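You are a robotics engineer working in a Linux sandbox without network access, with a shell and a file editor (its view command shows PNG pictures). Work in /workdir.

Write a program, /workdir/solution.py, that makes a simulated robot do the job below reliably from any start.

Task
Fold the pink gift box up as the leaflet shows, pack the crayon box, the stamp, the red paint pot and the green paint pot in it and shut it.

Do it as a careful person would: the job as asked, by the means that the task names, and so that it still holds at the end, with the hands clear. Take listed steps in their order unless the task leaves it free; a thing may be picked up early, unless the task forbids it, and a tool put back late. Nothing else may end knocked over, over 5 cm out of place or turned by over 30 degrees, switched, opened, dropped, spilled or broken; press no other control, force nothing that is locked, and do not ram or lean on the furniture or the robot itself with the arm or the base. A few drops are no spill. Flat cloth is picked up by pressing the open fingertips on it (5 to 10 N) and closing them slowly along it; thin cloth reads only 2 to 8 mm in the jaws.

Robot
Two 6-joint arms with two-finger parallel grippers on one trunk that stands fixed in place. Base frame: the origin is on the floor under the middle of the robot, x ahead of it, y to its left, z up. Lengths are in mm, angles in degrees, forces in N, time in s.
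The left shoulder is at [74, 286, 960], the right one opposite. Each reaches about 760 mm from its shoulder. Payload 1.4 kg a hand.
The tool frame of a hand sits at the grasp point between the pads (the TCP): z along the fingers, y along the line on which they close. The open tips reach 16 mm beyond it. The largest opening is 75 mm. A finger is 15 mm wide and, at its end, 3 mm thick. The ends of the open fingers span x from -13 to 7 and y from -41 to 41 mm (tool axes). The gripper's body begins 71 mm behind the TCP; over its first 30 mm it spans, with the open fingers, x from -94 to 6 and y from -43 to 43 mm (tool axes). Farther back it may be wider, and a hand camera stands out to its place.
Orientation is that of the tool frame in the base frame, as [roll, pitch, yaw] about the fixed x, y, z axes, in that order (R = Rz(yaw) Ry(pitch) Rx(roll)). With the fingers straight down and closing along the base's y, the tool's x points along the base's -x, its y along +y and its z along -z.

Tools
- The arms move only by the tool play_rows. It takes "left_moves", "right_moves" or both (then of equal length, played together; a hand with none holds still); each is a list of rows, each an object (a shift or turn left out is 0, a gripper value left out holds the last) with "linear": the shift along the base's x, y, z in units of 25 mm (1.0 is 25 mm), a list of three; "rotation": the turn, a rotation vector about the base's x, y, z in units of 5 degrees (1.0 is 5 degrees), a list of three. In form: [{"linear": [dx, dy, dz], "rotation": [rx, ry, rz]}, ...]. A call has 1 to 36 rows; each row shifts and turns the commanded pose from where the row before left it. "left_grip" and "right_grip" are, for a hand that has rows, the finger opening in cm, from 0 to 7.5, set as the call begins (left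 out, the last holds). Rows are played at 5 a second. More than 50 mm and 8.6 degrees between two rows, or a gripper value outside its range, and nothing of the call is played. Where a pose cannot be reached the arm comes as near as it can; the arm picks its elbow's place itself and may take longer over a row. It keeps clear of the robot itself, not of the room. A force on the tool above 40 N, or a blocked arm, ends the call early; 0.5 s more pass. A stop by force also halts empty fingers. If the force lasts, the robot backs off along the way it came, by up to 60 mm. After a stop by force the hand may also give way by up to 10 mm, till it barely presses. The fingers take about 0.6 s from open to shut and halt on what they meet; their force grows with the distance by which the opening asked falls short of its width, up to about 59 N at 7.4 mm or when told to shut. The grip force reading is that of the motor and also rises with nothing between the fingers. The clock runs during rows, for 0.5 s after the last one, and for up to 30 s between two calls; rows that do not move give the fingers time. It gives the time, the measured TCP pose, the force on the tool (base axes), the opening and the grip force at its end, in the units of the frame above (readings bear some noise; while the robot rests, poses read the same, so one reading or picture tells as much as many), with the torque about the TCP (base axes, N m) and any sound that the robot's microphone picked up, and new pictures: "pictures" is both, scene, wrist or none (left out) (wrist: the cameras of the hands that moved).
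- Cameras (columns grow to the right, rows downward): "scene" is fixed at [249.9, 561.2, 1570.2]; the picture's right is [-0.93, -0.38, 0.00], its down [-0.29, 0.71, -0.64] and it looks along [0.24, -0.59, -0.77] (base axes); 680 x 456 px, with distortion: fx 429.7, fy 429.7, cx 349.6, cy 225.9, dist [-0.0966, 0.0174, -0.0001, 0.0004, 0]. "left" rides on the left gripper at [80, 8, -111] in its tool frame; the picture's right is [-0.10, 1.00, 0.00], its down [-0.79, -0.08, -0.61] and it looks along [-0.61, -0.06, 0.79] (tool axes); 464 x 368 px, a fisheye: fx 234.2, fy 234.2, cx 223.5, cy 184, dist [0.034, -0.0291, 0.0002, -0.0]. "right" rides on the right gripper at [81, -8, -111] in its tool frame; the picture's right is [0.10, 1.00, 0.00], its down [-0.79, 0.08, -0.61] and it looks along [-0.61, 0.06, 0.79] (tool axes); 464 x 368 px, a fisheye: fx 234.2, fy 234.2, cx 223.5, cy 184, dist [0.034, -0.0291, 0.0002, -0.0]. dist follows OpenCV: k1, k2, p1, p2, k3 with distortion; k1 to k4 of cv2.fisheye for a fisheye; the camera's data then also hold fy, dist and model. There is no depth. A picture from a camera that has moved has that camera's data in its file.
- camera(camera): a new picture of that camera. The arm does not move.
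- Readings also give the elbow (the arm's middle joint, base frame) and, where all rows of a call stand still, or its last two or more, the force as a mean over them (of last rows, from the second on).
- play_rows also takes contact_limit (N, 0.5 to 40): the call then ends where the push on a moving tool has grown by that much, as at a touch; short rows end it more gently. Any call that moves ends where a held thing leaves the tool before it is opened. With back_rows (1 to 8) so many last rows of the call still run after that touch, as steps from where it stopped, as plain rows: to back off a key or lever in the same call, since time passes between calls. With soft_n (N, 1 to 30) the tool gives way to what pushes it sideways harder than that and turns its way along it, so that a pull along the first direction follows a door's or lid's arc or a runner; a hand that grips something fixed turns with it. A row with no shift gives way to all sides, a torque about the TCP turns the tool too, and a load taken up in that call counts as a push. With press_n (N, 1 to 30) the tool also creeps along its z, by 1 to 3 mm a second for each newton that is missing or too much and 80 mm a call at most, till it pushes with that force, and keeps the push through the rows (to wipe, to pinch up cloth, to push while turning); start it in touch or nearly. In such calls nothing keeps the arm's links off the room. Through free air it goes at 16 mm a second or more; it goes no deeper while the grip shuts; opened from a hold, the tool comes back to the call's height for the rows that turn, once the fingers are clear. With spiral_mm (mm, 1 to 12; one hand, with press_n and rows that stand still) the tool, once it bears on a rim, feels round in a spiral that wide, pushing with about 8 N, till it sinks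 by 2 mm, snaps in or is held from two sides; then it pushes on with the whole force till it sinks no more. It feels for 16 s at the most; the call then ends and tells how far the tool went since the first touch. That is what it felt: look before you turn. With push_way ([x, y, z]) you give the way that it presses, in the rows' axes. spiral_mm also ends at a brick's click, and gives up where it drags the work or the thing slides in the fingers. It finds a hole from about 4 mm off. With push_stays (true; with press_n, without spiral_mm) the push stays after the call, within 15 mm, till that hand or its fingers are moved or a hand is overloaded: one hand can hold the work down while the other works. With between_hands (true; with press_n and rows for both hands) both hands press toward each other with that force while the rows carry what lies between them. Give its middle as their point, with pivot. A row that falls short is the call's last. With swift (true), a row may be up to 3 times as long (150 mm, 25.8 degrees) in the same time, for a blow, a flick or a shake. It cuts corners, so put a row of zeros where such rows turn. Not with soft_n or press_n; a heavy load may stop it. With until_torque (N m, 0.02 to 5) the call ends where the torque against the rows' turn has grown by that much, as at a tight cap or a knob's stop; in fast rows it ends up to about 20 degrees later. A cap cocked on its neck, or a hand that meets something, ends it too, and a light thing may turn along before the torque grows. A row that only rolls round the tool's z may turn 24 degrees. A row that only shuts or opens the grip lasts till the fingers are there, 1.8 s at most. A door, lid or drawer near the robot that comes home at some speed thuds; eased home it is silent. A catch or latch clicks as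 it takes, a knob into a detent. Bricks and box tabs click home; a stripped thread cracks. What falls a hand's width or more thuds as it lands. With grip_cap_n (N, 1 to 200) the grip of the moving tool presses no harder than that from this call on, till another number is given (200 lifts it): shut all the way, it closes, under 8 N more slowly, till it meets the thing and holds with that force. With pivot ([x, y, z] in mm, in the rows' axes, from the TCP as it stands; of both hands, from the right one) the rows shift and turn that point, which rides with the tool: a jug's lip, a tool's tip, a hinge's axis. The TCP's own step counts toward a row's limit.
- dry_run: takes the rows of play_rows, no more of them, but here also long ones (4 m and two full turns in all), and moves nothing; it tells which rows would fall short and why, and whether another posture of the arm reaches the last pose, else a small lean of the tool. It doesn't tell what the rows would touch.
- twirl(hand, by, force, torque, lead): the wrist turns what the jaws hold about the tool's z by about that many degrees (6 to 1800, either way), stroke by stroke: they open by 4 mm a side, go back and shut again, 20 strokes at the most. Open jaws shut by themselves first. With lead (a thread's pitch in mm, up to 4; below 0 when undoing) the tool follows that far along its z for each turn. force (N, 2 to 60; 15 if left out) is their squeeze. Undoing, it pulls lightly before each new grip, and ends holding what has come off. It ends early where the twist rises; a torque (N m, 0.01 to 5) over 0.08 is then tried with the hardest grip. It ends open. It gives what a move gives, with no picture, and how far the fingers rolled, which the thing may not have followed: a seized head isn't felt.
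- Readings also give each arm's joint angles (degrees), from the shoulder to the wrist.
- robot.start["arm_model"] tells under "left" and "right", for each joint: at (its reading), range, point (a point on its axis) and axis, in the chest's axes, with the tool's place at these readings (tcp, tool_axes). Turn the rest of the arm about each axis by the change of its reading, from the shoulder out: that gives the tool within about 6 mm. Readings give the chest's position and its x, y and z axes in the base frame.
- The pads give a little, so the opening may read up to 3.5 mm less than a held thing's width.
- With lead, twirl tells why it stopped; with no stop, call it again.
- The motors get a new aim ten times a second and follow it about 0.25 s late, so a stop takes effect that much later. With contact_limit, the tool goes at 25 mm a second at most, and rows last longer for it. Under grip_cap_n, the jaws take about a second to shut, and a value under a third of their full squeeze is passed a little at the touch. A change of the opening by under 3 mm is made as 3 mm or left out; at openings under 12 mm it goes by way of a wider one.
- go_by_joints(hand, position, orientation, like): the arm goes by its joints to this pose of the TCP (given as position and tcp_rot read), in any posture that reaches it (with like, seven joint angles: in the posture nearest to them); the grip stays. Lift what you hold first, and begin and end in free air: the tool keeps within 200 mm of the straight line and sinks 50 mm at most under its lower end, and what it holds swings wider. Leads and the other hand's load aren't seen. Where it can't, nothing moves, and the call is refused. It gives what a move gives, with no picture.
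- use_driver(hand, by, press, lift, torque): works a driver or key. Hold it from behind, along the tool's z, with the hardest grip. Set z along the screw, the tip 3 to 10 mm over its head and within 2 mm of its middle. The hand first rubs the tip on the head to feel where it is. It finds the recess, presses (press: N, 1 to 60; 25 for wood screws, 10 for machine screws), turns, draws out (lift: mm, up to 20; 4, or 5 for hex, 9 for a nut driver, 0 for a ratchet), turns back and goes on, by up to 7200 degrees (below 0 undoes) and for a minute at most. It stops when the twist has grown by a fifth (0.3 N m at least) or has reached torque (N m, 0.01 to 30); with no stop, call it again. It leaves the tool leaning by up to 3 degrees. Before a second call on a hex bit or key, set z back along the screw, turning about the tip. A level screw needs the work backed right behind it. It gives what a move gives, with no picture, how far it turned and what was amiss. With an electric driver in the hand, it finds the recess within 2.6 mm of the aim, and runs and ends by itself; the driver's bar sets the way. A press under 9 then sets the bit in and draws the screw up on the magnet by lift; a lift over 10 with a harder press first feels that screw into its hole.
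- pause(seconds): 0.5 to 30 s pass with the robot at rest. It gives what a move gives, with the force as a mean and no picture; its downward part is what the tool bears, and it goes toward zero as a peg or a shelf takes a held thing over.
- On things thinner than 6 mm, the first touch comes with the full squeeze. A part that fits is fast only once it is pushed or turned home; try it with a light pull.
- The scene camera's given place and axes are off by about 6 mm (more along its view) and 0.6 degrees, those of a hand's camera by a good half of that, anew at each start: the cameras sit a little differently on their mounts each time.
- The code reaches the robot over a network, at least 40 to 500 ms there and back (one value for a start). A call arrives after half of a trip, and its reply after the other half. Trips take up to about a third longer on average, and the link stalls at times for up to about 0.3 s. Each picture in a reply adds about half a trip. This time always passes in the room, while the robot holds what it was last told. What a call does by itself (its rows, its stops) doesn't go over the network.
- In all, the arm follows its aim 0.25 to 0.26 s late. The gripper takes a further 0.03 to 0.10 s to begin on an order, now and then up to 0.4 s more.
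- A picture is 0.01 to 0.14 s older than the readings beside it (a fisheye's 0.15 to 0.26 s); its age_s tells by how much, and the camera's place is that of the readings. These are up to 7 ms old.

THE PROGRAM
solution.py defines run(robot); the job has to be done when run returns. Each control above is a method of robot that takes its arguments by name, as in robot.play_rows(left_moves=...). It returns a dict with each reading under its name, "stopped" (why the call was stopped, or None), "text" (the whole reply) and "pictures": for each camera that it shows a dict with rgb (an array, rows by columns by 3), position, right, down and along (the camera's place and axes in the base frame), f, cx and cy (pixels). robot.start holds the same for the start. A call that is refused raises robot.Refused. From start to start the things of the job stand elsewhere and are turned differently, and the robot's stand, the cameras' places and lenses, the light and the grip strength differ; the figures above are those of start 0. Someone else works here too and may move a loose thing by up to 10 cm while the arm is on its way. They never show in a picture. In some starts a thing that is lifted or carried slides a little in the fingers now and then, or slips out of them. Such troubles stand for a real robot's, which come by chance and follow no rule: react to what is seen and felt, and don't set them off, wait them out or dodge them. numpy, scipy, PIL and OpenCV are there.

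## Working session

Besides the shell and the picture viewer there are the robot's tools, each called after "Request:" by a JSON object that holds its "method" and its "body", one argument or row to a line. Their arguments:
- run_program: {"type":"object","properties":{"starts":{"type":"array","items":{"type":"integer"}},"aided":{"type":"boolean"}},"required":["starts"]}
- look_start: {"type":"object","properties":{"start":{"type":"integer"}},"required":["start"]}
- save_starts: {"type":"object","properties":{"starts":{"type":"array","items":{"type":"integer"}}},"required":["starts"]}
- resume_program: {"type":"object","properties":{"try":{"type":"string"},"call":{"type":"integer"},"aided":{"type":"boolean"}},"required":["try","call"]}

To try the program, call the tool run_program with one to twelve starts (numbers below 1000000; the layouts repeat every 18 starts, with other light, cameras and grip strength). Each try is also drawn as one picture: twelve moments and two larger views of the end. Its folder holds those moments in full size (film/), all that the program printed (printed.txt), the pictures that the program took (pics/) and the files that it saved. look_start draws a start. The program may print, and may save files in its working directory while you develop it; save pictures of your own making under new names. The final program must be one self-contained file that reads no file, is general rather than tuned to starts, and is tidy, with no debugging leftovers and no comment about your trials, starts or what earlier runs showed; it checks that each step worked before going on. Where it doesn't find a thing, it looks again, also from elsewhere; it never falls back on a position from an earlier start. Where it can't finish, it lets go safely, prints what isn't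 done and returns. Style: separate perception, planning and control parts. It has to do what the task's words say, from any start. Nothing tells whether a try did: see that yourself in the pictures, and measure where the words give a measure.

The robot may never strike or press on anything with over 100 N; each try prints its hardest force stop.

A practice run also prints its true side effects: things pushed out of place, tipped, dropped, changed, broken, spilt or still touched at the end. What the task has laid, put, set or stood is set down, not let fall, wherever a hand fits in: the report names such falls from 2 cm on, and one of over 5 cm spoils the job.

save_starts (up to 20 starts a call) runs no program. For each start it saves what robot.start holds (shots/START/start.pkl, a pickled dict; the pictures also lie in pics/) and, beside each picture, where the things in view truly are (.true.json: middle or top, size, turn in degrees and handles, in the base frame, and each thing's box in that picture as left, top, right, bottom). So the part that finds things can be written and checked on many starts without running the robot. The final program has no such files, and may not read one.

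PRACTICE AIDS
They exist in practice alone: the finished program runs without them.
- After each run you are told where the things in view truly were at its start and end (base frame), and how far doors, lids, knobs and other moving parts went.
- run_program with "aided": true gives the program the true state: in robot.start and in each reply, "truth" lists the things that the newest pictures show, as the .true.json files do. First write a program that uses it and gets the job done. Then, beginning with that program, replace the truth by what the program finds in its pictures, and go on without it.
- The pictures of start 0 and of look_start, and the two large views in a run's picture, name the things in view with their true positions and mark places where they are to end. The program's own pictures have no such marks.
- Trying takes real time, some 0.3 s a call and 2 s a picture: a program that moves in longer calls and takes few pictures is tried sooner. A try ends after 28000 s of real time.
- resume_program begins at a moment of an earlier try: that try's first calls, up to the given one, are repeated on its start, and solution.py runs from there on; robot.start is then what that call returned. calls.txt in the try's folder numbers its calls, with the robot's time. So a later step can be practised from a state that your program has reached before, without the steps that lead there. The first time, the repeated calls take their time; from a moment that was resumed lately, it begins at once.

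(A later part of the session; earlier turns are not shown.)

Request:
{"method": "run_program", "body": {
  "starts": [103,105,109,112,113,114,115,116,117,120,122,126],
  "aided": true
}}

```text
start 103: the program ran to its end; ended at 970 s after 654 calls; force stops 0; side effects: none; picture: runs/081_start103/film.png
truly, at the start (base frame, mm): pink gift box middle [461.0, 213.0, 741.0], turned 175.0 degrees; crayon box middle [602.0, -194.0, 757.0], turned -79.0 degrees; pink gift box inside top [461.0, 211.0, 743.0], turned 175.0 degrees; stamp middle [439.0, -218.0, 758.0], turned -88.0 degrees; red paint pot middle [516.0, -168.0, 763.0], turned -102.0 degrees; green paint pot middle [527.0, -244.0, 763.0], turned -62.0 degrees; pink gift box right back ear middle [344.0, 124.0, 741.0], turned to 0.0 degrees (shut 90.0, open 0.0); pink gift box right lid wing middle [345.0, 26.0, 741.0], turned to 0.0 degrees (shut 90.0, open 0.0); pink gift box right side middle [352.0, 223.0, 741.0], turned to 0.0 degrees (shut 90.0, open 0.0); pink gift box lid flap middle [437.0, -69.0, 741.0], turned to 0.0 degrees (shut 90.0, open 0.0); pink gift box back wall middle [453.0, 114.0, 741.0], turned to -0.0 degrees (shut 90.0, open 0.0); pink gift box lid middle [444.0, 21.0, 741.0], turned to 0.0 degrees (shut 90.0, open 0.0); goods board middle [518.0, -207.0, 744.0], turned -82.0 degrees; pink gift box right front ear middle [361.0, 324.0, 741.0], turned to -0.0 degrees (shut 90.0, open 0.0); pink gift box left lid wing middle [543.0, 9.0, 741.0], turned to 0.0 degrees (shut 90.0, open 0.0); pink gift box left back ear middle [561.0, 105.0, 741.0], turned to 0.0 degrees (shut 90.0, open 0.0)
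truly, at the end (base frame, mm): pink gift box middle [372.0, 54.0, 741.0], turned 1.0 degrees; crayon box middle [599.0, -196.0, 774.0], turned -78.0 degrees; pink gift box inside top [372.0, 55.0, 743.0], turned 1.0 degrees; stamp middle [371.0, 25.0, 753.0], turned -89.0 degrees; red paint pot middle [323.0, 25.0, 758.0], turned -101.0 degrees; green paint pot middle [415.0, 26.0, 758.0], turned -61.0 degrees; pink gift box lid flap middle [370.0, 248.0, 899.0], turned to 58.7 degrees (shut 90.0, open 0.0); pink gift box lid middle [370.0, 210.0, 826.0], turned to 12.3 degrees (shut 90.0, open 0.0); pink gift box right lid wing middle [452.0, 199.0, 839.0], turned to 91.2 degrees (shut 90.0, open 0.0); pink gift box left lid wing middle [289.0, 197.0, 839.0], turned to 92.9 degrees (shut 90.0, open 0.0); goods board middle [518.0, -207.0, 744.0], turned -82.0 degrees; pink gift box back wall middle [371.0, 148.0, 756.0], turned to 39.1 degrees (shut 90.0, open 0.0); pink gift box left back ear middle [311.0, 124.0, 764.0], turned to 93.7 degrees (shut 90.0, open 0.0); pink gift box right back ear middle [433.0, 123.0, 764.0], turned to 99.7 degrees (shut 90.0, open 0.0); pink gift box wall top middle [373.0, -20.0, 787.0], turned to 90.5 degrees (shut 90.0, open 0.0); pink gift box front wall middle [373.0, -23.0, 764.0], turned to 89.3 degrees (shut 90.0, open 0.0)
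truly, parts that move: pink gift box right back ear turns from 90 (shut) to 0 (open) degrees: 0 at the start, -8.9 to 170.1 on the way, 99.7 at the end; pink gift box right lid wing turns from 90 (shut) to 0 (open) degrees: 0 at the start, 0 to 166.5 on the way, 91.2 at the end; pink gift box right side turns from 90 (shut) to 0 (open) degrees: 0 at the start, 0 to 138.7 on the way, 90.1 at the end; pink gift box lid flap turns from 90 (shut) to 0 (open) degrees: 0 at the start, 0 to 112.5 on the way, 58.7 at the end; pink gift box back wall turns from 90 (shut) to 0 (open) degrees: -0 at the start, -0.9 to 90.7 on the way, 39.1 at the end; pink gift box lid turns from 90 (shut) to 0 (open) degrees: 0 at the start, -0.4 to 33.6 on the way, 12.3 at the end; pink gift box right front ear turns from 90 (shut) to 0 (open) degrees: -0 at the start, -8.9 to 159.1 on the way, 89.6 at the end; pink gift box left lid wing turns from 90 (shut) to 0 (open) degrees: 0 at the start, 0 to 170.1 on the way, 92.9 at the end
TROUBLE the crayon box could not be packed
calls 654 t 969.2 real 1755 cpu 33

start 105: the program ran to its end; ended at 815 s after 582 calls; force stops 0; side effects: none; picture: runs/081_start105/film.png
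truly, at the start (base frame, mm): pink gift box middle [438.0, 107.0, 741.0], turned 158.0 degrees; crayon box middle [620.0, -289.0, 757.0], turned -82.0 degrees; pink gift box inside top [437.0, 105.0, 743.0], turned 158.0 degrees; stamp middle [455.0, -305.0, 758.0], turned -91.0 degrees; red paint pot middle [534.0, -259.0, 763.0], turned -105.0 degrees; green paint pot middle [542.0, -335.0, 763.0], turned -65.0 degrees; pink gift box right back ear middle [300.0, 56.0, 741.0], turned to 0.0 degrees (shut 90.0, open 0.0); pink gift box right side middle [336.0, 147.0, 741.0], turned to 0.0 degrees (shut 90.0, open 0.0); pink gift box back wall middle [401.0, 15.0, 741.0], turned to -0.0 degrees (shut 90.0, open 0.0); pink gift box right lid wing middle [273.0, -39.0, 741.0], turned to 0.0 degrees (shut 90.0, open 0.0); pink gift box lid middle [366.0, -73.0, 741.0], turned to -0.0 degrees (shut 90.0, open 0.0); pink gift box right front ear middle [374.0, 242.0, 741.0], turned to -0.0 degrees (shut 90.0, open 0.0); pink gift box front wall middle [474.0, 199.0, 741.0], turned to -0.0 degrees (shut 90.0, open 0.0); pink gift box left back ear middle [502.0, -25.0, 741.0], turned to 0.0 degrees (shut 90.0, open 0.0); pink gift box left side middle [539.0, 67.0, 741.0], turned to 0.0 degrees (shut 90.0, open 0.0); pink gift box wall top middle [484.0, 223.0, 741.0], turned to -0.0 degrees (shut 90.0, open 0.0)
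truly, at the end (base frame, mm): pink gift box middle [336.0, 55.0, 741.0], turned 0.0 degrees; crayon box middle [333.0, 82.0, 752.0], turned -180.0 degrees; pink gift box inside top [336.0, 57.0, 743.0], turned 0.0 degrees; red paint pot middle [288.0, 24.0, 758.0], turned -104.0 degrees; green paint pot middle [390.0, 24.0, 758.0], turned -5.0 degrees; pink gift box wall top middle [336.0, -19.0, 787.0], turned to 89.2 degrees (shut 90.0, open 0.0); pink gift box front wall middle [336.0, -22.0, 764.0], turned to 89.4 degrees (shut 90.0, open 0.0); pink gift box inner wall middle [336.0, -15.0, 764.0], turned to 89.9 degrees (shut 90.0, open 0.0); pink gift box lid flap middle [336.0, -10.0, 762.0], turned to 84.2 degrees (shut 90.0, open 0.0); pink gift box back wall middle [335.0, 132.0, 764.0], turned to 87.4 degrees (shut 90.0, open 0.0); pink gift box left front ear middle [278.0, -19.0, 764.0], turned to 89.6 degrees (shut 90.0, open 0.0); pink gift box right back ear middle [396.0, 129.0, 764.0], turned to 89.4 degrees (shut 90.0, open 0.0); pink gift box left back ear middle [274.0, 128.0, 764.0], turned to 89.4 degrees (shut 90.0, open 0.0); pink gift box lid middle [336.0, 62.0, 783.0], turned to 95.3 degrees (shut 90.0, open 0.0); pink gift box left side middle [249.0, 54.0, 764.0], turned to 90.5 degrees (shut 90.0, open 0.0); pink gift box left lid wing middle [254.0, 59.0, 766.0], turned to 91.4 degrees (shut 90.0, open 0.0)
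truly, parts that move: pink gift box right back ear turns from 90 (shut) to 0 (open) degrees: 0 at the start, -20.4 to 165.6 on the way, 89.4 at the end; pink gift box right side turns from 90 (shut) to 0 (open) degrees: 0 at the start, 0 to 143.3 on the way, 89.8 at the end; pink gift box back wall turns from 90 (shut) to 0 (open) degrees: -0 at the start, -0.3 to 90.7 on the way, 87.4 at the end; pink gift box right lid wing turns from 90 (shut) to 0 (open) degrees: 0 at the start, 0 to 167 on the way, 90 at the end; pink gift box lid turns from 90 (shut) to 0 (open) degrees: -0 at the start, -0.3 to 95.3 on the way, 95.3 at the end; pink gift box right front ear turns from 90 (shut) to 0 (open) degrees: -0 at the start, -20.5 to 157.8 on the way, 89.5 at the end; pink gift box front wall turns from 90 (shut) to 0 (open) degrees: -0 at the start, -0 to 90.9 on the way, 89.4 at the end; pink gift box left back ear turns from 90 (shut) to 0 (open) degrees: 0 at the start, -17.2 to 166.7 on the way, 89.4 at the end
calls 582 t 814.7 real 1505 cpu 24

start 109: the program ran to its end; ended at 914 s after 641 calls; force stops 0; side effects: gift stamp was dropped, not set down; gift green pot was dropped, not set down; stamp was let fall 6 cm into its place; green paint pot was let fall 5 cm into its place; picture: runs/081_start109/film.png
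truly, at the start (base frame, mm): pink gift box middle [430.0, 256.0, 741.0], turned 161.0 degrees; crayon box middle [521.0, -177.0, 757.0], turned -81.0 degrees; pink gift box inside top [429.0, 254.0, 743.0], turned 161.0 degrees; stamp middle [357.0, -193.0, 758.0], turned -90.0 degrees; red paint pot middle [436.0, -147.0, 763.0], turned -104.0 degrees; green paint pot middle [443.0, -223.0, 763.0], turned -64.0 degrees; pink gift box right lid wing middle [273.0, 102.0, 741.0], turned to 0.0 degrees (shut 90.0, open 0.0); pink gift box right back ear middle [295.0, 197.0, 741.0], turned to 0.0 degrees (shut 90.0, open 0.0); pink gift box lid middle [368.0, 73.0, 741.0], turned to 0.0 degrees (shut 90.0, open 0.0); pink gift box lid flap middle [339.0, -12.0, 741.0], turned to 0.0 degrees (shut 90.0, open 0.0); pink gift box back wall middle [398.0, 162.0, 741.0], turned to -0.0 degrees (shut 90.0, open 0.0); pink gift box right side middle [326.0, 291.0, 741.0], turned to 0.0 degrees (shut 90.0, open 0.0); pink gift box left lid wing middle [461.0, 38.0, 741.0], turned to 0.0 degrees (shut 90.0, open 0.0); pink gift box left back ear middle [501.0, 127.0, 741.0], turned to 0.0 degrees (shut 90.0, open 0.0); pink gift box left side middle [533.0, 221.0, 741.0], turned to 0.0 degrees (shut 90.0, open 0.0); pink gift box right front ear middle [359.0, 387.0, 741.0], turned to -0.0 degrees (shut 90.0, open 0.0)
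truly, at the end (base frame, mm): pink gift box middle [360.0, 48.0, 741.0], turned -1.0 degrees; crayon box middle [366.0, 80.0, 752.0], turned 1.0 degrees; pink gift box inside top [360.0, 50.0, 743.0], turned -1.0 degrees; stamp middle [360.0, 17.0, 753.0], turned 180.0 degrees; pink gift box wall top middle [359.0, -25.0, 787.0], turned to 90.5 degrees (shut 90.0, open 0.0); pink gift box front wall middle [359.0, -29.0, 764.0], turned to 89.4 degrees (shut 90.0, open 0.0); pink gift box back wall middle [361.0, 126.0, 764.0], turned to 87.4 degrees (shut 90.0, open 0.0); pink gift box inner wall middle [359.0, -21.0, 764.0], turned to 88.6 degrees (shut 90.0, open 0.0); pink gift box lid flap middle [359.0, -17.0, 762.0], turned to 84.3 degrees (shut 90.0, open 0.0); pink gift box left front ear middle [302.0, -24.0, 763.0], turned to 89.6 degrees (shut 90.0, open 0.0); pink gift box left back ear middle [301.0, 123.0, 763.0], turned to 89.5 degrees (shut 90.0, open 0.0); pink gift box right back ear middle [422.0, 121.0, 764.0], turned to 89.4 degrees (shut 90.0, open 0.0); pink gift box lid middle [360.0, 55.0, 783.0], turned to 95.3 degrees (shut 90.0, open 0.0); pink gift box left side middle [274.0, 50.0, 764.0], turned to 91.6 degrees (shut 90.0, open 0.0); pink gift box left lid wing middle [279.0, 54.0, 766.0], turned to 90.8 degrees (shut 90.0, open 0.0); goods board middle [436.0, -186.0, 744.0], turned -84.0 degrees
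truly, parts that move: pink gift box right lid wing turns from 90 (shut) to 0 (open) degrees: 0 at the start, 0 to 166.9 on the way, 90.7 at the end; pink gift box right back ear turns from 90 (shut) to 0 (open) degrees: 0 at the start, -12.1 to 166 on the way, 89.4 at the end; pink gift box lid turns from 90 (shut) to 0 (open) degrees: 0 at the start, -0.2 to 95.3 on the way, 95.3 at the end; pink gift box lid flap turns from 90 (shut) to 0 (open) degrees: 0 at the start, 0 to 108 on the way, 84.3 at the end; pink gift box back wall turns from 90 (shut) to 0 (open) degrees: -0 at the start, -0.1 to 90.7 on the way, 87.4 at the end; pink gift box right side turns from 90 (shut) to 0 (open) degrees: 0 at the start, 0 to 139.8 on the way, 90.5 at the end; pink gift box left lid wing turns from 90 (shut) to 0 (open) degrees: 0 at the start, 0 to 167.1 on the way, 90.8 at the end; pink gift box left back ear turns from 90 (shut) to 0 (open) degrees: 0 at the start, -10.4 to 167.2 on the way, 89.5 at the end
calls 641 t 913.9 real 1699 cpu 26

start 112: the program ran to its end; ended at 908 s after 685 calls; force stops 1, the hardest at 40 N; side effects: none; picture: runs/081_start112/film.png
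truly, at the start (base frame, mm): pink gift box middle [477.0, 191.0, 741.0], turned -156.0 degrees; crayon box middle [548.0, -262.0, 757.0], turned -86.0 degrees; pink gift box inside top [478.0, 189.0, 743.0], turned -156.0 degrees; stamp middle [384.0, -265.0, 758.0], turned -95.0 degrees; red paint pot middle [466.0, -226.0, 763.0], turned -109.0 degrees; green paint pot middle [467.0, -302.0, 763.0], turned -69.0 degrees; pink gift box right side middle [377.0, 146.0, 741.0], turned to 0.0 degrees (shut 90.0, open 0.0); pink gift box right back ear middle [418.0, 56.0, 741.0], turned to 0.0 degrees (shut 90.0, open 0.0); pink gift box right front ear middle [336.0, 238.0, 741.0], turned to -0.0 degrees (shut 90.0, open 0.0); pink gift box right lid wing middle [468.0, -29.0, 741.0], turned to 0.0 degrees (shut 90.0, open 0.0); pink gift box back wall middle [518.0, 100.0, 741.0], turned to -0.0 degrees (shut 90.0, open 0.0); pink gift box front wall middle [436.0, 281.0, 741.0], turned to -0.0 degrees (shut 90.0, open 0.0); pink gift box wall top middle [425.0, 305.0, 741.0], turned to -0.0 degrees (shut 90.0, open 0.0); pink gift box inner wall middle [415.0, 328.0, 741.0], turned to 0.0 degrees (shut 90.0, open 0.0); pink gift box lid middle [557.0, 15.0, 741.0], turned to 0.0 degrees (shut 90.0, open 0.0); goods board middle [464.0, -264.0, 744.0], turned -89.0 degrees
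truly, at the end (base frame, mm): pink gift box middle [366.0, 46.0, 741.0], turned 0.0 degrees; crayon box middle [361.0, 73.0, 752.0], turned -1.0 degrees; pink gift box inside top [366.0, 48.0, 743.0], turned 0.0 degrees; stamp middle [365.0, 14.0, 753.0], turned -90.0 degrees; pink gift box wall top middle [366.0, -27.0, 786.0], turned to 92.0 degrees (shut 90.0, open 0.0); pink gift box front wall middle [366.0, -30.0, 764.0], turned to 89.4 degrees (shut 90.0, open 0.0); pink gift box back wall middle [365.0, 124.0, 764.0], turned to 87.4 degrees (shut 90.0, open 0.0); pink gift box inner wall middle [366.0, -23.0, 764.0], turned to 87.1 degrees (shut 90.0, open 0.0); pink gift box lid flap middle [366.0, -19.0, 762.0], turned to 84.2 degrees (shut 90.0, open 0.0); pink gift box left front ear middle [308.0, -27.0, 764.0], turned to 89.6 degrees (shut 90.0, open 0.0); pink gift box left back ear middle [305.0, 120.0, 764.0], turned to 89.4 degrees (shut 90.0, open 0.0); pink gift box right back ear middle [427.0, 120.0, 764.0], turned to 89.4 degrees (shut 90.0, open 0.0); pink gift box lid middle [366.0, 54.0, 783.0], turned to 95.3 degrees (shut 90.0, open 0.0); pink gift box left side middle [279.0, 46.0, 764.0], turned to 90.3 degrees (shut 90.0, open 0.0); pink gift box left lid wing middle [284.0, 51.0, 766.0], turned to 90.6 degrees (shut 90.0, open 0.0); pink gift box right lid wing middle [448.0, 52.0, 766.0], turned to 88.9 degrees (shut 90.0, open 0.0)
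truly, parts that move: pink gift box right side turns from 90 (shut) to 0 (open) degrees: 0 at the start, 0 to 139 on the way, 90 at the end; pink gift box right back ear turns from 90 (shut) to 0 (open) degrees: 0 at the start, -10 to 167.2 on the way, 89.4 at the end; pink gift box right front ear turns from 90 (shut) to 0 (open) degrees: -0 at the start, -10 to 158.6 on the way, 89.6 at the end; pink gift box right lid wing turns from 90 (shut) to 0 (open) degrees: 0 at the start, 0 to 166.8 on the way, 88.9 at the end; pink gift box back wall turns from 90 (shut) to 0 (open) degrees: -0 at the start, -0.3 to 90.7 on the way, 87.4 at the end; pink gift box front wall turns from 90 (shut) to 0 (open) degrees: -0 at the start, -0 to 90.9 on the way, 89.4 at the end; pink gift box wall top turns from 90 (shut) to 0 (open) degrees: -0 at the start, -0 to 98.6 on the way, 92 at the end; pink gift box inner wall turns from 90 (shut) to 0 (open) degrees: 0 at the start, -1.7 to 108 on the way, 87.1 at the end
calls 685 t 908.3 real 1709 cpu 29

start 113: the program ran to its end; ended at 607 s after 421 calls; force stops 0; side effects: gift box is still touched; gift box roll is still touched; picture: runs/081_start113/film.png
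truly, at the start (base frame, mm): pink gift box middle [498.0, 237.0, 741.0], turned -171.0 degrees; crayon box middle [598.0, -196.0, 757.0], turned -92.0 degrees; pink gift box inside top [499.0, 235.0, 743.0], turned -171.0 degrees; stamp middle [434.0, -183.0, 758.0], turned -101.0 degrees; red paint pot middle [519.0, -152.0, 763.0], turned -115.0 degrees; green paint pot middle [513.0, -228.0, 763.0], turned -75.0 degrees; pink gift box right back ear middle [406.0, 122.0, 741.0], turned to 0.0 degrees (shut 90.0, open 0.0); pink gift box right lid wing middle [431.0, 27.0, 741.0], turned to 0.0 degrees (shut 90.0, open 0.0); pink gift box right side middle [390.0, 219.0, 741.0], turned to 0.0 degrees (shut 90.0, open 0.0); goods board middle [513.0, -189.0, 744.0], turned -95.0 degrees; pink gift box back wall middle [514.0, 138.0, 741.0], turned to -0.0 degrees (shut 90.0, open 0.0); pink gift box right front ear middle [375.0, 320.0, 741.0], turned to -0.0 degrees (shut 90.0, open 0.0); pink gift box lid middle [528.0, 46.0, 741.0], turned to 0.0 degrees (shut 90.0, open 0.0); pink gift box lid flap middle [542.0, -43.0, 741.0], turned to 0.0 degrees (shut 90.0, open 0.0); pink gift box front wall middle [483.0, 335.0, 741.0], turned to -0.0 degrees (shut 90.0, open 0.0); pink gift box wall top middle [479.0, 360.0, 741.0], turned to -0.0 degrees (shut 90.0, open 0.0)
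truly, at the end (base frame, mm): pink gift box middle [367.0, 53.0, 741.0], turned 1.0 degrees; crayon box middle [598.0, -196.0, 757.0], turned -92.0 degrees; pink gift box inside top [367.0, 55.0, 743.0], turned 1.0 degrees; stamp middle [434.0, -183.0, 758.0], turned -101.0 degrees; red paint pot middle [519.0, -152.0, 763.0], turned -115.0 degrees; green paint pot middle [513.0, -228.0, 763.0], turned -75.0 degrees; pink gift box inner wall middle [369.0, -16.0, 764.0], turned to 87.5 degrees (shut 90.0, open 0.0); pink gift box front wall middle [369.0, -23.0, 764.0], turned to 89.4 degrees (shut 90.0, open 0.0); pink gift box wall top middle [369.0, -20.0, 786.0], turned to 91.6 degrees (shut 90.0, open 0.0); pink gift box left front ear middle [311.0, -21.0, 764.0], turned to 89.6 degrees (shut 90.0, open 0.0); pink gift box right side middle [454.0, 55.0, 764.0], turned to 90.2 degrees (shut 90.0, open 0.0); pink gift box right back ear middle [427.0, 124.0, 764.0], turned to 99.3 degrees (shut 90.0, open 0.0); pink gift box left side middle [281.0, 52.0, 764.0], turned to 89.5 degrees (shut 90.0, open 0.0); pink gift box back wall middle [366.0, 153.0, 742.0], turned to 0.0 degrees (shut 90.0, open 0.0); pink gift box right lid wing middle [446.0, 251.0, 759.0], turned to 90.8 degrees (shut 90.0, open 0.0); pink gift box left back ear middle [279.0, 150.0, 764.0], turned to 0.7 degrees (shut 90.0, open 0.0)
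truly, parts that move: pink gift box right back ear turns from 90 (shut) to 0 (open) degrees: 0 at the start, -10.7 to 169.2 on the way, 99.3 at the end; pink gift box right lid wing turns from 90 (shut) to 0 (open) degrees: 0 at the start, 0 to 168.9 on the way, 90.8 at the end; pink gift box right side turns from 90 (shut) to 0 (open) degrees: 0 at the start, 0 to 139.4 on the way, 90.2 at the end; pink gift box back wall turns from 90 (shut) to 0 (open) degrees: -0 at the start, -0.2 to 0.6 on the way, 0 at the end; pink gift box right front ear turns from 90 (shut) to 0 (open) degrees: -0 at the start, -10.7 to 162.9 on the way, 89.6 at the end; pink gift box lid turns from 90 (shut) to 0 (open) degrees: 0 at the start, 0 to 0.1 on the way, -0 at the end; pink gift box lid flap turns from 90 (shut) to 0 (open) degrees: 0 at the start, 0 to 108.8 on the way, 57.3 at the end; pink gift box front wall turns from 90 (shut) to 0 (open) degrees: -0 at the start, -0.1 to 90.9 on the way, 89.4 at the end
TROUBLE the back ear- does not stay in
calls 421 t 606.6 real 1148 cpu 16

start 114: the program ran to its end; ended at 857 s after 620 calls; force stops 0; side effects: crayon box was let fall 2 cm into its place; picture: runs/081_start114/film.png
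truly, at the start (base frame, mm): pink gift box middle [399.0, 164.0, 741.0], turned -148.0 degrees; crayon box middle [396.0, -259.0, 757.0], turned 100.0 degrees; pink gift box inside top [400.0, 162.0, 743.0], turned -148.0 degrees; stamp middle [560.0, -239.0, 758.0], turned 91.0 degrees; red paint pot middle [482.0, -287.0, 763.0], turned 77.0 degrees; green paint pot middle [473.0, -211.0, 763.0], turned 117.0 degrees; pink gift box right side middle [307.0, 105.0, 741.0], turned to 0.0 degrees (shut 90.0, open 0.0); pink gift box right back ear middle [360.0, 22.0, 741.0], turned to 0.0 degrees (shut 90.0, open 0.0); pink gift box right front ear middle [253.0, 191.0, 741.0], turned to -0.0 degrees (shut 90.0, open 0.0); goods board middle [480.0, -249.0, 744.0], turned 97.0 degrees; pink gift box right lid wing middle [421.0, -55.0, 741.0], turned to 0.0 degrees (shut 90.0, open 0.0); pink gift box back wall middle [452.0, 80.0, 741.0], turned to -0.0 degrees (shut 90.0, open 0.0); pink gift box front wall middle [346.0, 247.0, 741.0], turned to -0.0 degrees (shut 90.0, open 0.0); pink gift box lid middle [503.0, 0.0, 741.0], turned to 0.0 degrees (shut 90.0, open 0.0); pink gift box wall top middle [332.0, 269.0, 741.0], turned to -0.0 degrees (shut 90.0, open 0.0); pink gift box inner wall middle [318.0, 291.0, 741.0], turned to 0.0 degrees (shut 90.0, open 0.0)
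truly, at the end (base frame, mm): pink gift box middle [356.0, 50.0, 741.0], turned 0.0 degrees; crayon box middle [347.0, 84.0, 752.0], turned 180.0 degrees; pink gift box inside top [356.0, 52.0, 743.0], turned 0.0 degrees; stamp middle [361.0, 21.0, 753.0], turned 1.0 degrees; pink gift box wall top middle [356.0, -23.0, 787.0], turned to 88.1 degrees (shut 90.0, open 0.0); pink gift box front wall middle [356.0, -26.0, 764.0], turned to 89.4 degrees (shut 90.0, open 0.0); pink gift box inner wall middle [356.0, -19.0, 765.0], turned to 91.0 degrees (shut 90.0, open 0.0); pink gift box lid flap middle [356.0, -15.0, 762.0], turned to 84.4 degrees (shut 90.0, open 0.0); pink gift box back wall middle [356.0, 128.0, 764.0], turned to 87.4 degrees (shut 90.0, open 0.0); pink gift box left front ear middle [298.0, -23.0, 763.0], turned to 89.6 degrees (shut 90.0, open 0.0); pink gift box left back ear middle [296.0, 124.0, 763.0], turned to 89.5 degrees (shut 90.0, open 0.0); pink gift box right back ear middle [417.0, 124.0, 764.0], turned to 89.4 degrees (shut 90.0, open 0.0); pink gift box lid middle [356.0, 58.0, 783.0], turned to 95.1 degrees (shut 90.0, open 0.0); pink gift box left side middle [270.0, 51.0, 764.0], turned to 91.7 degrees (shut 90.0, open 0.0); pink gift box left lid wing middle [274.0, 56.0, 766.0], turned to 91.0 degrees (shut 90.0, open 0.0); pink gift box right lid wing middle [438.0, 55.0, 766.0], turned to 90.2 degrees (shut 90.0, open 0.0)
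truly, parts that move: pink gift box right side turns from 90 (shut) to 0 (open) degrees: 0 at the start, 0 to 139.5 on the way, 90.3 at the end; pink gift box right back ear turns from 90 (shut) to 0 (open) degrees: 0 at the start, -10.5 to 168.7 on the way, 89.4 at the end; pink gift box right front ear turns from 90 (shut) to 0 (open) degrees: -0 at the start, -10.5 to 160.2 on the way, 89.6 at the end; pink gift box right lid wing turns from 90 (shut) to 0 (open) degrees: 0 at the start, 0 to 167.1 on the way, 90.2 at the end; pink gift box back wall turns from 90 (shut) to 0 (open) degrees: -0 at the start, -0.1 to 90.7 on the way, 87.4 at the end; pink gift box front wall turns from 90 (shut) to 0 (open) degrees: -0 at the start, -0 to 90.9 on the way, 89.4 at the end; pink gift box lid turns from 90 (shut) to 0 (open) degrees: 0 at the start, -0.3 to 95.2 on the way, 95.1 at the end; pink gift box wall top turns from 90 (shut) to 0 (open) degrees: -0 at the start, -0 to 98.1 on the way, 88.1 at the end
calls 620 t 856.4 real 1654 cpu 26

start 115: the program ran to its end; ended at 901 s after 637 calls; force stops 0; side effects: none; picture: runs/081_start115/film.png
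truly, at the start (base frame, mm): pink gift box middle [362.0, 237.0, 741.0], turned 167.0 degrees; crayon box middle [486.0, -213.0, 757.0], turned -86.0 degrees; pink gift box inside top [361.0, 236.0, 743.0], turned 167.0 degrees; stamp middle [321.0, -215.0, 758.0], turned -95.0 degrees; red paint pot middle [403.0, -176.0, 763.0], turned -109.0 degrees; green paint pot middle [404.0, -252.0, 763.0], turned -69.0 degrees; pink gift box right lid wing middle [221.0, 68.0, 741.0], turned to 0.0 degrees (shut 90.0, open 0.0); pink gift box right back ear middle [234.0, 166.0, 741.0], turned to 0.0 degrees (shut 90.0, open 0.0); pink gift box lid middle [318.0, 49.0, 741.0], turned to 0.0 degrees (shut 90.0, open 0.0); pink gift box back wall middle [340.0, 141.0, 741.0], turned to -0.0 degrees (shut 90.0, open 0.0); pink gift box lid flap middle [298.0, -38.0, 741.0], turned to 0.0 degrees (shut 90.0, open 0.0); goods board middle [401.0, -214.0, 744.0], turned -89.0 degrees; pink gift box right side middle [255.0, 262.0, 741.0], turned to 0.0 degrees (shut 90.0, open 0.0); pink gift box left lid wing middle [414.0, 24.0, 741.0], turned to 0.0 degrees (shut 90.0, open 0.0); pink gift box left back ear middle [446.0, 117.0, 741.0], turned to 0.0 degrees (shut 90.0, open 0.0); pink gift box left side middle [468.0, 213.0, 741.0], turned to 0.0 degrees (shut 90.0, open 0.0)
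truly, at the end (base frame, mm): pink gift box middle [364.0, 61.0, 741.0], turned 1.0 degrees; pink gift box inside top [364.0, 63.0, 743.0], turned 1.0 degrees; stamp middle [366.0, 33.0, 753.0], turned -178.0 degrees; red paint pot middle [316.0, 30.0, 761.0], turned -176.0 degrees; green paint pot middle [420.0, 31.0, 758.0], turned -158.0 degrees; pink gift box wall top middle [366.0, -13.0, 787.0], turned to 89.0 degrees (shut 90.0, open 0.0); pink gift box front wall middle [366.0, -16.0, 764.0], turned to 89.3 degrees (shut 90.0, open 0.0); pink gift box inner wall middle [366.0, -9.0, 764.0], turned to 90.1 degrees (shut 90.0, open 0.0); pink gift box back wall middle [363.0, 139.0, 764.0], turned to 87.3 degrees (shut 90.0, open 0.0); pink gift box lid flap middle [366.0, -4.0, 762.0], turned to 84.5 degrees (shut 90.0, open 0.0); pink gift box left front ear middle [308.0, -14.0, 764.0], turned to 89.6 degrees (shut 90.0, open 0.0); pink gift box left back ear middle [302.0, 133.0, 764.0], turned to 89.4 degrees (shut 90.0, open 0.0); pink gift box right back ear middle [424.0, 135.0, 764.0], turned to 89.4 degrees (shut 90.0, open 0.0); pink gift box lid middle [364.0, 68.0, 783.0], turned to 95.1 degrees (shut 90.0, open 0.0); pink gift box right lid wing middle [446.0, 67.0, 766.0], turned to 90.0 degrees (shut 90.0, open 0.0); pink gift box right side middle [450.0, 63.0, 764.0], turned to 90.7 degrees (shut 90.0, open 0.0)
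truly, parts that move: pink gift box right lid wing turns from 90 (shut) to 0 (open) degrees: 0 at the start, 0 to 166.2 on the way, 90 at the end; pink gift box right back ear turns from 90 (shut) to 0 (open) degrees: 0 at the start, -11.5 to 166.3 on the way, 89.4 at the end; pink gift box lid turns from 90 (shut) to 0 (open) degrees: 0 at the start, -0.3 to 95.1 on the way, 95.1 at the end; pink gift box back wall turns from 90 (shut) to 0 (open) degrees: -0 at the start, -0.1 to 90.7 on the way, 87.3 at the end; pink gift box lid flap turns from 90 (shut) to 0 (open) degrees: 0 at the start, 0 to 108.5 on the way, 84.5 at the end; pink gift box right side turns from 90 (shut) to 0 (open) degrees: 0 at the start, 0 to 139.7 on the way, 90.7 at the end; pink gift box left lid wing turns from 90 (shut) to 0 (open) degrees: 0 at the start, 0 to 167.8 on the way, 89.7 at the end; pink gift box left back ear turns from 90 (shut) to 0 (open) degrees: 0 at the start, -9.3 to 165.1 on the way, 89.4 at the end
calls 637 t 901.1 real 1651 cpu 27

start 116: the program ran to its end; ended at 1052 s after 658 calls; force stops 0; side effects: none; picture: runs/081_start116/film.png
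truly, at the start (base frame, mm): pink gift box middle [414.0, 241.0, 741.0], turned 179.0 degrees; crayon box middle [415.0, -242.0, 757.0], turned 114.0 degrees; pink gift box inside top [414.0, 240.0, 743.0], turned 179.0 degrees; stamp middle [568.0, -182.0, 758.0], turned 105.0 degrees; red paint pot middle [505.0, -247.0, 763.0], turned 91.0 degrees; green paint pot middle [477.0, -177.0, 763.0], turned 131.0 degrees; pink gift box right lid wing middle [313.0, 46.0, 741.0], turned to 0.0 degrees (shut 90.0, open 0.0); pink gift box right back ear middle [304.0, 144.0, 741.0], turned to 0.0 degrees (shut 90.0, open 0.0); pink gift box lid middle [412.0, 48.0, 741.0], turned to 0.0 degrees (shut 90.0, open 0.0); pink gift box lid flap middle [411.0, -41.0, 741.0], turned to 0.0 degrees (shut 90.0, open 0.0); pink gift box back wall middle [413.0, 142.0, 741.0], turned to -0.0 degrees (shut 90.0, open 0.0); pink gift box right side middle [304.0, 242.0, 741.0], turned to 0.0 degrees (shut 90.0, open 0.0); goods board middle [494.0, -211.0, 744.0], turned 111.0 degrees; pink gift box left lid wing middle [511.0, 44.0, 741.0], turned to 0.0 degrees (shut 90.0, open 0.0); pink gift box left back ear middle [522.0, 142.0, 741.0], turned to 0.0 degrees (shut 90.0, open 0.0); pink gift box right front ear middle [305.0, 344.0, 741.0], turned to -0.0 degrees (shut 90.0, open 0.0)
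truly, at the end (base frame, mm): pink gift box middle [324.0, -44.0, 741.0], turned -93.0 degrees; crayon box middle [283.0, -52.0, 777.0], turned 87.0 degrees; pink gift box inside top [325.0, -44.0, 743.0], turned -93.0 degrees; stamp middle [296.0, -58.0, 753.0], turned -91.0 degrees; red paint pot middle [298.0, 24.0, 758.0], turned 3.0 degrees; green paint pot middle [294.0, -106.0, 761.0], turned 108.0 degrees; pink gift box left side middle [328.0, 43.0, 764.0], turned to 89.1 degrees (shut 90.0, open 0.0); pink gift box left lid wing middle [474.0, 30.0, 838.0], turned to 92.0 degrees (shut 90.0, open 0.0); pink gift box left back ear middle [398.0, 14.0, 764.0], turned to 94.3 degrees (shut 90.0, open 0.0); pink gift box left front ear middle [254.0, 19.0, 764.0], turned to 89.6 degrees (shut 90.0, open 0.0); goods board middle [494.0, -211.0, 744.0], turned 111.0 degrees; pink gift box wall top middle [250.0, -40.0, 787.0], turned to 89.0 degrees (shut 90.0, open 0.0); pink gift box back wall middle [418.0, -49.0, 756.0], turned to 38.2 degrees (shut 90.0, open 0.0); pink gift box inner wall middle [254.0, -40.0, 764.0], turned to 90.1 degrees (shut 90.0, open 0.0); pink gift box front wall middle [247.0, -39.0, 764.0], turned to 89.3 degrees (shut 90.0, open 0.0); pink gift box lid middle [481.0, -52.0, 825.0], turned to 12.1 degrees (shut 90.0, open 0.0)
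truly, parts that move: pink gift box right lid wing turns from 90 (shut) to 0 (open) degrees: 0 at the start, 0 to 169 on the way, 91.8 at the end; pink gift box right back ear turns from 90 (shut) to 0 (open) degrees: 0 at the start, -18.1 to 164.8 on the way, 92.9 at the end; pink gift box lid turns from 90 (shut) to 0 (open) degrees: 0 at the start, -0.2 to 33.4 on the way, 12.1 at the end; pink gift box lid flap turns from 90 (shut) to 0 (open) degrees: 0 at the start, 0 to 114.2 on the way, 61.3 at the end; pink gift box back wall turns from 90 (shut) to 0 (open) degrees: -0 at the start, -0.1 to 90.7 on the way, 38.2 at the end; pink gift box right side turns from 90 (shut) to 0 (open) degrees: 0 at the start, 0 to 142.5 on the way, 89.9 at the end; pink gift box left lid wing turns from 90 (shut) to 0 (open) degrees: 0 at the start, 0 to 168.7 on the way, 92 at the end; pink gift box left back ear turns from 90 (shut) to 0 (open) degrees: 0 at the start, -20.4 to 168 on the way, 94.3 at the end
TROUBLE the stamp was not found
calls 658 t 1051.0 real 1991 cpu 32

start 117: the program ran to its end; ended at 678 s after 476 calls; force stops 0; side effects: none; picture: runs/081_start117/film.png
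truly, at the start (base frame, mm): pink gift box middle [484.0, 127.0, 741.0], turned 172.0 degrees; crayon box middle [339.0, -297.0, 757.0], turned 91.0 degrees; pink gift box inside top [484.0, 125.0, 743.0], turned 172.0 degrees; stamp middle [504.0, -302.0, 758.0], turned 82.0 degrees; red paint pot middle [420.0, -337.0, 763.0], turned 68.0 degrees; green paint pot middle [423.0, -261.0, 763.0], turned 108.0 degrees; pink gift box right back ear middle [362.0, 45.0, 741.0], turned to 0.0 degrees (shut 90.0, open 0.0); pink gift box right side middle [376.0, 143.0, 741.0], turned to 0.0 degrees (shut 90.0, open 0.0); goods board middle [424.0, -299.0, 744.0], turned 88.0 degrees; pink gift box right lid wing middle [358.0, -53.0, 741.0], turned to 0.0 degrees (shut 90.0, open 0.0); pink gift box lid flap middle [443.0, -153.0, 741.0], turned to 0.0 degrees (shut 90.0, open 0.0); pink gift box back wall middle [470.0, 29.0, 741.0], turned to -0.0 degrees (shut 90.0, open 0.0); pink gift box right front ear middle [390.0, 243.0, 741.0], turned to -0.0 degrees (shut 90.0, open 0.0); pink gift box lid middle [456.0, -64.0, 741.0], turned to 0.0 degrees (shut 90.0, open 0.0); pink gift box front wall middle [498.0, 225.0, 741.0], turned to -0.0 degrees (shut 90.0, open 0.0); pink gift box wall top middle [502.0, 251.0, 741.0], turned to -0.0 degrees (shut 90.0, open 0.0)
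truly, at the end (base frame, mm): pink gift box middle [375.0, 132.0, 742.0], turned -1.0 degrees; crayon box middle [339.0, -297.0, 757.0], turned 91.0 degrees; pink gift box inside top [375.0, 134.0, 743.0], turned -1.0 degrees; stamp middle [504.0, -302.0, 758.0], turned 82.0 degrees; red paint pot middle [420.0, -337.0, 763.0], turned 68.0 degrees; green paint pot middle [423.0, -261.0, 763.0], turned 108.0 degrees; pink gift box lid middle [377.0, 325.0, 742.0], turned to -0.0 degrees (shut 90.0, open 0.0); pink gift box right lid wing middle [459.0, 327.0, 759.0], turned to 90.9 degrees (shut 90.0, open 0.0); pink gift box left lid wing middle [296.0, 329.0, 759.0], turned to 92.0 degrees (shut 90.0, open 0.0); pink gift box back wall middle [376.0, 231.0, 742.0], turned to 0.0 degrees (shut 90.0, open 0.0); pink gift box right back ear middle [466.0, 230.0, 764.0], turned to 0.3 degrees (shut 90.0, open 0.0); pink gift box left back ear middle [287.0, 232.0, 764.0], turned to 0.4 degrees (shut 90.0, open 0.0); pink gift box lid flap middle [378.0, 406.0, 757.0], turned to 59.3 degrees (shut 90.0, open 0.0); goods board middle [424.0, -299.0, 744.0], turned 88.0 degrees; pink gift box right side middle [465.0, 131.0, 764.0], turned to 81.0 degrees (shut 90.0, open 0.0); pink gift box left side middle [285.0, 133.0, 764.0], turned to 82.1 degrees (shut 90.0, open 0.0)
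truly, parts that move: pink gift box right back ear turns from 90 (shut) to 0 (open) degrees: 0 at the start, -10.4 to 0.3 on the way, 0.3 at the end; pink gift box right side turns from 90 (shut) to 0 (open) degrees: 0 at the start, 0 to 139.2 on the way, 81 at the end; pink gift box right lid wing turns from 90 (shut) to 0 (open) degrees: 0 at the start, 0 to 166.8 on the way, 90.9 at the end; pink gift box lid flap turns from 90 (shut) to 0 (open) degrees: 0 at the start, 0 to 111.5 on the way, 59.3 at the end; pink gift box back wall turns from 90 (shut) to 0 (open) degrees: -0 at the start, -0.1 to 0.4 on the way, 0 at the end; pink gift box right front ear turns from 90 (shut) to 0 (open) degrees: -0 at the start, -10.4 to 159.3 on the way, 81.5 at the end; pink gift box lid turns from 90 (shut) to 0 (open) degrees: 0 at the start, -0.1 to 0.1 on the way, -0 at the end; pink gift box front wall turns from 90 (shut) to 0 (open) degrees: -0 at the start, -0.1 to 90.6 on the way, 51.7 at the end
TROUBLE the front wall does not lock
calls 476 t 677.7 real 1323 cpu 16

start 120: the program ran to its end; ended at 964 s after 695 calls; force stops 0; side effects: none; picture: runs/081_start120/film.png
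truly, at the start (base frame, mm): pink gift box middle [440.0, 128.0, 741.0], turned 146.0 degrees; crayon box middle [571.0, -225.0, 757.0], turned -87.0 degrees; pink gift box inside top [439.0, 127.0, 743.0], turned 146.0 degrees; stamp middle [406.0, -225.0, 758.0], turned -96.0 degrees; red paint pot middle [489.0, -187.0, 763.0], turned -110.0 degrees; green paint pot middle [489.0, -263.0, 763.0], turned -70.0 degrees; pink gift box right lid wing middle [248.0, 21.0, 741.0], turned to 0.0 degrees (shut 90.0, open 0.0); pink gift box right back ear middle [294.0, 107.0, 741.0], turned to 0.0 degrees (shut 90.0, open 0.0); pink gift box lid middle [332.0, -32.0, 741.0], turned to -0.0 degrees (shut 90.0, open 0.0); pink gift box back wall middle [384.0, 46.0, 741.0], turned to -0.0 degrees (shut 90.0, open 0.0); pink gift box lid flap middle [282.0, -106.0, 741.0], turned to 0.0 degrees (shut 90.0, open 0.0); pink gift box left lid wing middle [412.0, -90.0, 741.0], turned to 0.0 degrees (shut 90.0, open 0.0); goods board middle [486.0, -225.0, 744.0], turned -90.0 degrees; pink gift box right side middle [349.0, 189.0, 741.0], turned to 0.0 degrees (shut 90.0, open 0.0); pink gift box left back ear middle [475.0, -15.0, 741.0], turned to 0.0 degrees (shut 90.0, open 0.0); pink gift box right front ear middle [406.0, 273.0, 741.0], turned to -0.0 degrees (shut 90.0, open 0.0)
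truly, at the end (base frame, mm): pink gift box middle [369.0, 48.0, 741.0], turned 0.0 degrees; crayon box middle [367.0, 82.0, 752.0], turned 0.0 degrees; pink gift box inside top [369.0, 50.0, 743.0], turned 0.0 degrees; stamp middle [374.0, 21.0, 753.0], turned 179.0 degrees; pink gift box wall top middle [369.0, -25.0, 786.0], turned to 91.3 degrees (shut 90.0, open 0.0); pink gift box back wall middle [369.0, 126.0, 764.0], turned to 87.4 degrees (shut 90.0, open 0.0); pink gift box front wall middle [369.0, -28.0, 764.0], turned to 89.4 degrees (shut 90.0, open 0.0); pink gift box inner wall middle [369.0, -21.0, 764.0], turned to 87.8 degrees (shut 90.0, open 0.0); pink gift box lid flap middle [369.0, -17.0, 763.0], turned to 84.7 degrees (shut 90.0, open 0.0); pink gift box left front ear middle [311.0, -25.0, 763.0], turned to 89.6 degrees (shut 90.0, open 0.0); pink gift box left back ear middle [309.0, 122.0, 763.0], turned to 90.3 degrees (shut 90.0, open 0.0); pink gift box right back ear middle [430.0, 122.0, 764.0], turned to 89.8 degrees (shut 90.0, open 0.0); pink gift box lid middle [369.0, 55.0, 784.0], turned to 94.9 degrees (shut 90.0, open 0.0); pink gift box right lid wing middle [450.0, 53.0, 766.0], turned to 92.6 degrees (shut 90.0, open 0.0); pink gift box right side middle [456.0, 48.0, 764.0], turned to 89.6 degrees (shut 90.0, open 0.0); pink gift box left lid wing middle [287.0, 54.0, 766.0], turned to 91.3 degrees (shut 90.0, open 0.0)
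truly, parts that move: pink gift box right lid wing turns from 90 (shut) to 0 (open) degrees: 0 at the start, 0 to 168.7 on the way, 92.6 at the end; pink gift box right back ear turns from 90 (shut) to 0 (open) degrees: 0 at the start, -15.2 to 167.3 on the way, 89.8 at the end; pink gift box lid turns from 90 (shut) to 0 (open) degrees: -0 at the start, -0.3 to 94.9 on the way, 94.9 at the end; pink gift box back wall turns from 90 (shut) to 0 (open) degrees: -0 at the start, -0.4 to 90.7 on the way, 87.4 at the end; pink gift box lid flap turns from 90 (shut) to 0 (open) degrees: 0 at the start, 0 to 108.6 on the way, 84.7 at the end; pink gift box left lid wing turns from 90 (shut) to 0 (open) degrees: 0 at the start, 0 to 167.5 on the way, 91.3 at the end; pink gift box right side turns from 90 (shut) to 0 (open) degrees: 0 at the start, 0 to 141.3 on the way, 89.6 at the end; pink gift box left back ear turns from 90 (shut) to 0 (open) degrees: 0 at the start, -16.4 to 167.6 on the way, 90.3 at the end
calls 695 t 964.0 real 1803 cpu 27

start 122: the program ran to its end; ended at 846 s after 634 calls; force stops 0; side effects: none; picture: runs/081_start122/film.png
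truly, at the start (base frame, mm): pink gift box middle [497.0, 198.0, 741.0], turned -160.0 degrees; crayon box middle [599.0, -242.0, 757.0], turned -93.0 degrees; pink gift box inside top [498.0, 196.0, 743.0], turned -160.0 degrees; stamp middle [435.0, -224.0, 758.0], turned -102.0 degrees; red paint pot middle [521.0, -195.0, 763.0], turned -116.0 degrees; green paint pot middle [513.0, -271.0, 763.0], turned -76.0 degrees; pink gift box right side middle [394.0, 161.0, 741.0], turned to 0.0 degrees (shut 90.0, open 0.0); pink gift box right back ear middle [428.0, 68.0, 741.0], turned to 0.0 degrees (shut 90.0, open 0.0); pink gift box right front ear middle [360.0, 257.0, 741.0], turned to -0.0 degrees (shut 90.0, open 0.0); pink gift box right lid wing middle [470.0, -20.0, 741.0], turned to 0.0 degrees (shut 90.0, open 0.0); pink gift box back wall middle [530.0, 104.0, 741.0], turned to -0.0 degrees (shut 90.0, open 0.0); pink gift box front wall middle [464.0, 291.0, 741.0], turned to -0.0 degrees (shut 90.0, open 0.0); pink gift box wall top middle [455.0, 316.0, 741.0], turned to -0.0 degrees (shut 90.0, open 0.0); pink gift box inner wall middle [446.0, 340.0, 741.0], turned to 0.0 degrees (shut 90.0, open 0.0); pink gift box lid middle [562.0, 16.0, 741.0], turned to 0.0 degrees (shut 90.0, open 0.0)
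truly, at the end (base frame, mm): pink gift box middle [356.0, 51.0, 741.0], turned 0.0 degrees; crayon box middle [356.0, 82.0, 752.0], turned 0.0 degrees; pink gift box inside top [356.0, 52.0, 743.0], turned 0.0 degrees; stamp middle [365.0, 24.0, 753.0], turned -89.0 degrees; pink gift box wall top middle [356.0, -23.0, 786.0], turned to 91.8 degrees (shut 90.0, open 0.0); pink gift box back wall middle [356.0, 128.0, 764.0], turned to 87.4 degrees (shut 90.0, open 0.0); pink gift box front wall middle [356.0, -26.0, 764.0], turned to 89.4 degrees (shut 90.0, open 0.0); pink gift box inner wall middle [356.0, -19.0, 764.0], turned to 87.3 degrees (shut 90.0, open 0.0); pink gift box lid flap middle [356.0, -15.0, 762.0], turned to 84.6 degrees (shut 90.0, open 0.0); pink gift box left front ear middle [299.0, -23.0, 764.0], turned to 89.6 degrees (shut 90.0, open 0.0); pink gift box right back ear middle [418.0, 124.0, 764.0], turned to 89.4 degrees (shut 90.0, open 0.0); pink gift box left back ear middle [296.0, 124.0, 764.0], turned to 89.4 degrees (shut 90.0, open 0.0); pink gift box lid middle [356.0, 58.0, 784.0], turned to 95.0 degrees (shut 90.0, open 0.0); pink gift box left lid wing middle [274.0, 56.0, 766.0], turned to 90.1 degrees (shut 90.0, open 0.0); pink gift box right lid wing middle [438.0, 55.0, 766.0], turned to 89.9 degrees (shut 90.0, open 0.0); pink gift box left side middle [270.0, 51.0, 764.0], turned to 90.9 degrees (shut 90.0, open 0.0)
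truly, parts that move: pink gift box right side turns from 90 (shut) to 0 (open) degrees: 0 at the start, 0 to 139.1 on the way, 89.6 at the end; pink gift box right back ear turns from 90 (shut) to 0 (open) degrees: 0 at the start, -9.8 to 165.7 on the way, 89.4 at the end; pink gift box right front ear turns from 90 (shut) to 0 (open) degrees: -0 at the start, -9.8 to 159 on the way, 89.6 at the end; pink gift box right lid wing turns from 90 (shut) to 0 (open) degrees: 0 at the start, 0 to 168.3 on the way, 89.9 at the end; pink gift box back wall turns from 90 (shut) to 0 (open) degrees: -0 at the start, -0.1 to 90.7 on the way, 87.4 at the end; pink gift box front wall turns from 90 (shut) to 0 (open) degrees: -0 at the start, -0.1 to 90.9 on the way, 89.4 at the end; pink gift box wall top turns from 90 (shut) to 0 (open) degrees: -0 at the start, -0 to 98.7 on the way, 91.8 at the end; pink gift box inner wall turns from 90 (shut) to 0 (open) degrees: 0 at the start, 0 to 107.7 on the way, 87.3 at the end
calls 634 t 846.2 real 1592 cpu 27

start 126: the program ran to its end; ended at 838 s after 552 calls; force stops 0; side effects: gift stamp was dropped, not set down; stamp was let fall 5 cm into its place; picture: runs/081_start126/film.png
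truly, at the start (base frame, mm): pink gift box middle [468.0, 160.0, 741.0], turned 159.0 degrees; crayon box middle [592.0, -303.0, 757.0], turned -87.0 degrees; pink gift box inside top [468.0, 158.0, 743.0], turned 159.0 degrees; stamp middle [427.0, -302.0, 758.0], turned -96.0 degrees; red paint pot middle [510.0, -264.0, 763.0], turned -110.0 degrees; green paint pot middle [510.0, -340.0, 763.0], turned -70.0 degrees; pink gift box right lid wing middle [305.0, 13.0, 741.0], turned to 0.0 degrees (shut 90.0, open 0.0); pink gift box right back ear middle [331.0, 107.0, 741.0], turned to 0.0 degrees (shut 90.0, open 0.0); pink gift box lid middle [398.0, -21.0, 741.0], turned to 0.0 degrees (shut 90.0, open 0.0); pink gift box back wall middle [432.0, 67.0, 741.0], turned to -0.0 degrees (shut 90.0, open 0.0); pink gift box lid flap middle [366.0, -104.0, 741.0], turned to 0.0 degrees (shut 90.0, open 0.0); pink gift box right side middle [367.0, 199.0, 741.0], turned to 0.0 degrees (shut 90.0, open 0.0); pink gift box left lid wing middle [490.0, -59.0, 741.0], turned to 0.0 degrees (shut 90.0, open 0.0); pink gift box left back ear middle [534.0, 28.0, 741.0], turned to 0.0 degrees (shut 90.0, open 0.0); pink gift box right front ear middle [404.0, 294.0, 741.0], turned to -0.0 degrees (shut 90.0, open 0.0); pink gift box left side middle [570.0, 120.0, 741.0], turned to 0.0 degrees (shut 90.0, open 0.0)
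truly, at the end (base frame, mm): pink gift box middle [360.0, 48.0, 741.0], turned -1.0 degrees; crayon box middle [592.0, -303.0, 757.0], turned -87.0 degrees; pink gift box inside top [360.0, 50.0, 743.0], turned -1.0 degrees; stamp middle [376.0, 22.0, 763.0], turned -83.0 degrees; red paint pot middle [510.0, -264.0, 763.0], turned -110.0 degrees; green paint pot middle [416.0, 16.0, 758.0], turned -101.0 degrees; pink gift box lid flap middle [363.0, 243.0, 898.0], turned to 59.1 degrees (shut 90.0, open 0.0); pink gift box lid middle [363.0, 205.0, 825.0], turned to 12.4 degrees (shut 90.0, open 0.0); pink gift box left lid wing middle [281.0, 195.0, 838.0], turned to 90.7 degrees (shut 90.0, open 0.0); pink gift box right lid wing middle [444.0, 192.0, 838.0], turned to 91.0 degrees (shut 90.0, open 0.0); pink gift box back wall middle [361.0, 143.0, 756.0], turned to 38.8 degrees (shut 90.0, open 0.0); goods board middle [507.0, -302.0, 744.0], turned -90.0 degrees; pink gift box left back ear middle [300.0, 121.0, 764.0], turned to 93.4 degrees (shut 90.0, open 0.0); pink gift box right back ear middle [422.0, 119.0, 764.0], turned to 94.1 degrees (shut 90.0, open 0.0); pink gift box wall top middle [359.0, -25.0, 786.0], turned to 91.7 degrees (shut 90.0, open 0.0); pink gift box front wall middle [358.0, -28.0, 764.0], turned to 89.4 degrees (shut 90.0, open 0.0)
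truly, parts that move: pink gift box right lid wing turns from 90 (shut) to 0 (open) degrees: 0 at the start, 0 to 167.5 on the way, 91 at the end; pink gift box right back ear turns from 90 (shut) to 0 (open) degrees: 0 at the start, -10 to 166.3 on the way, 94.1 at the end; pink gift box lid turns from 90 (shut) to 0 (open) degrees: 0 at the start, -0.2 to 34.1 on the way, 12.4 at the end; pink gift box back wall turns from 90 (shut) to 0 (open) degrees: -0 at the start, -0.1 to 90.7 on the way, 38.8 at the end; pink gift box lid flap turns from 90 (shut) to 0 (open) degrees: 0 at the start, 0 to 111.1 on the way, 59.1 at the end; pink gift box right side turns from 90 (shut) to 0 (open) degrees: 0 at the start, 0 to 138.9 on the way, 90.4 at the end; pink gift box left lid wing turns from 90 (shut) to 0 (open) degrees: 0 at the start, 0 to 166.6 on the way, 90.7 at the end; pink gift box left back ear turns from 90 (shut) to 0 (open) degrees: 0 at the start, -11.7 to 165.9 on the way, 93.4 at the end
TROUBLE the stamp could not be packed
calls 552 t 837.2 real 1569 cpu 28
```

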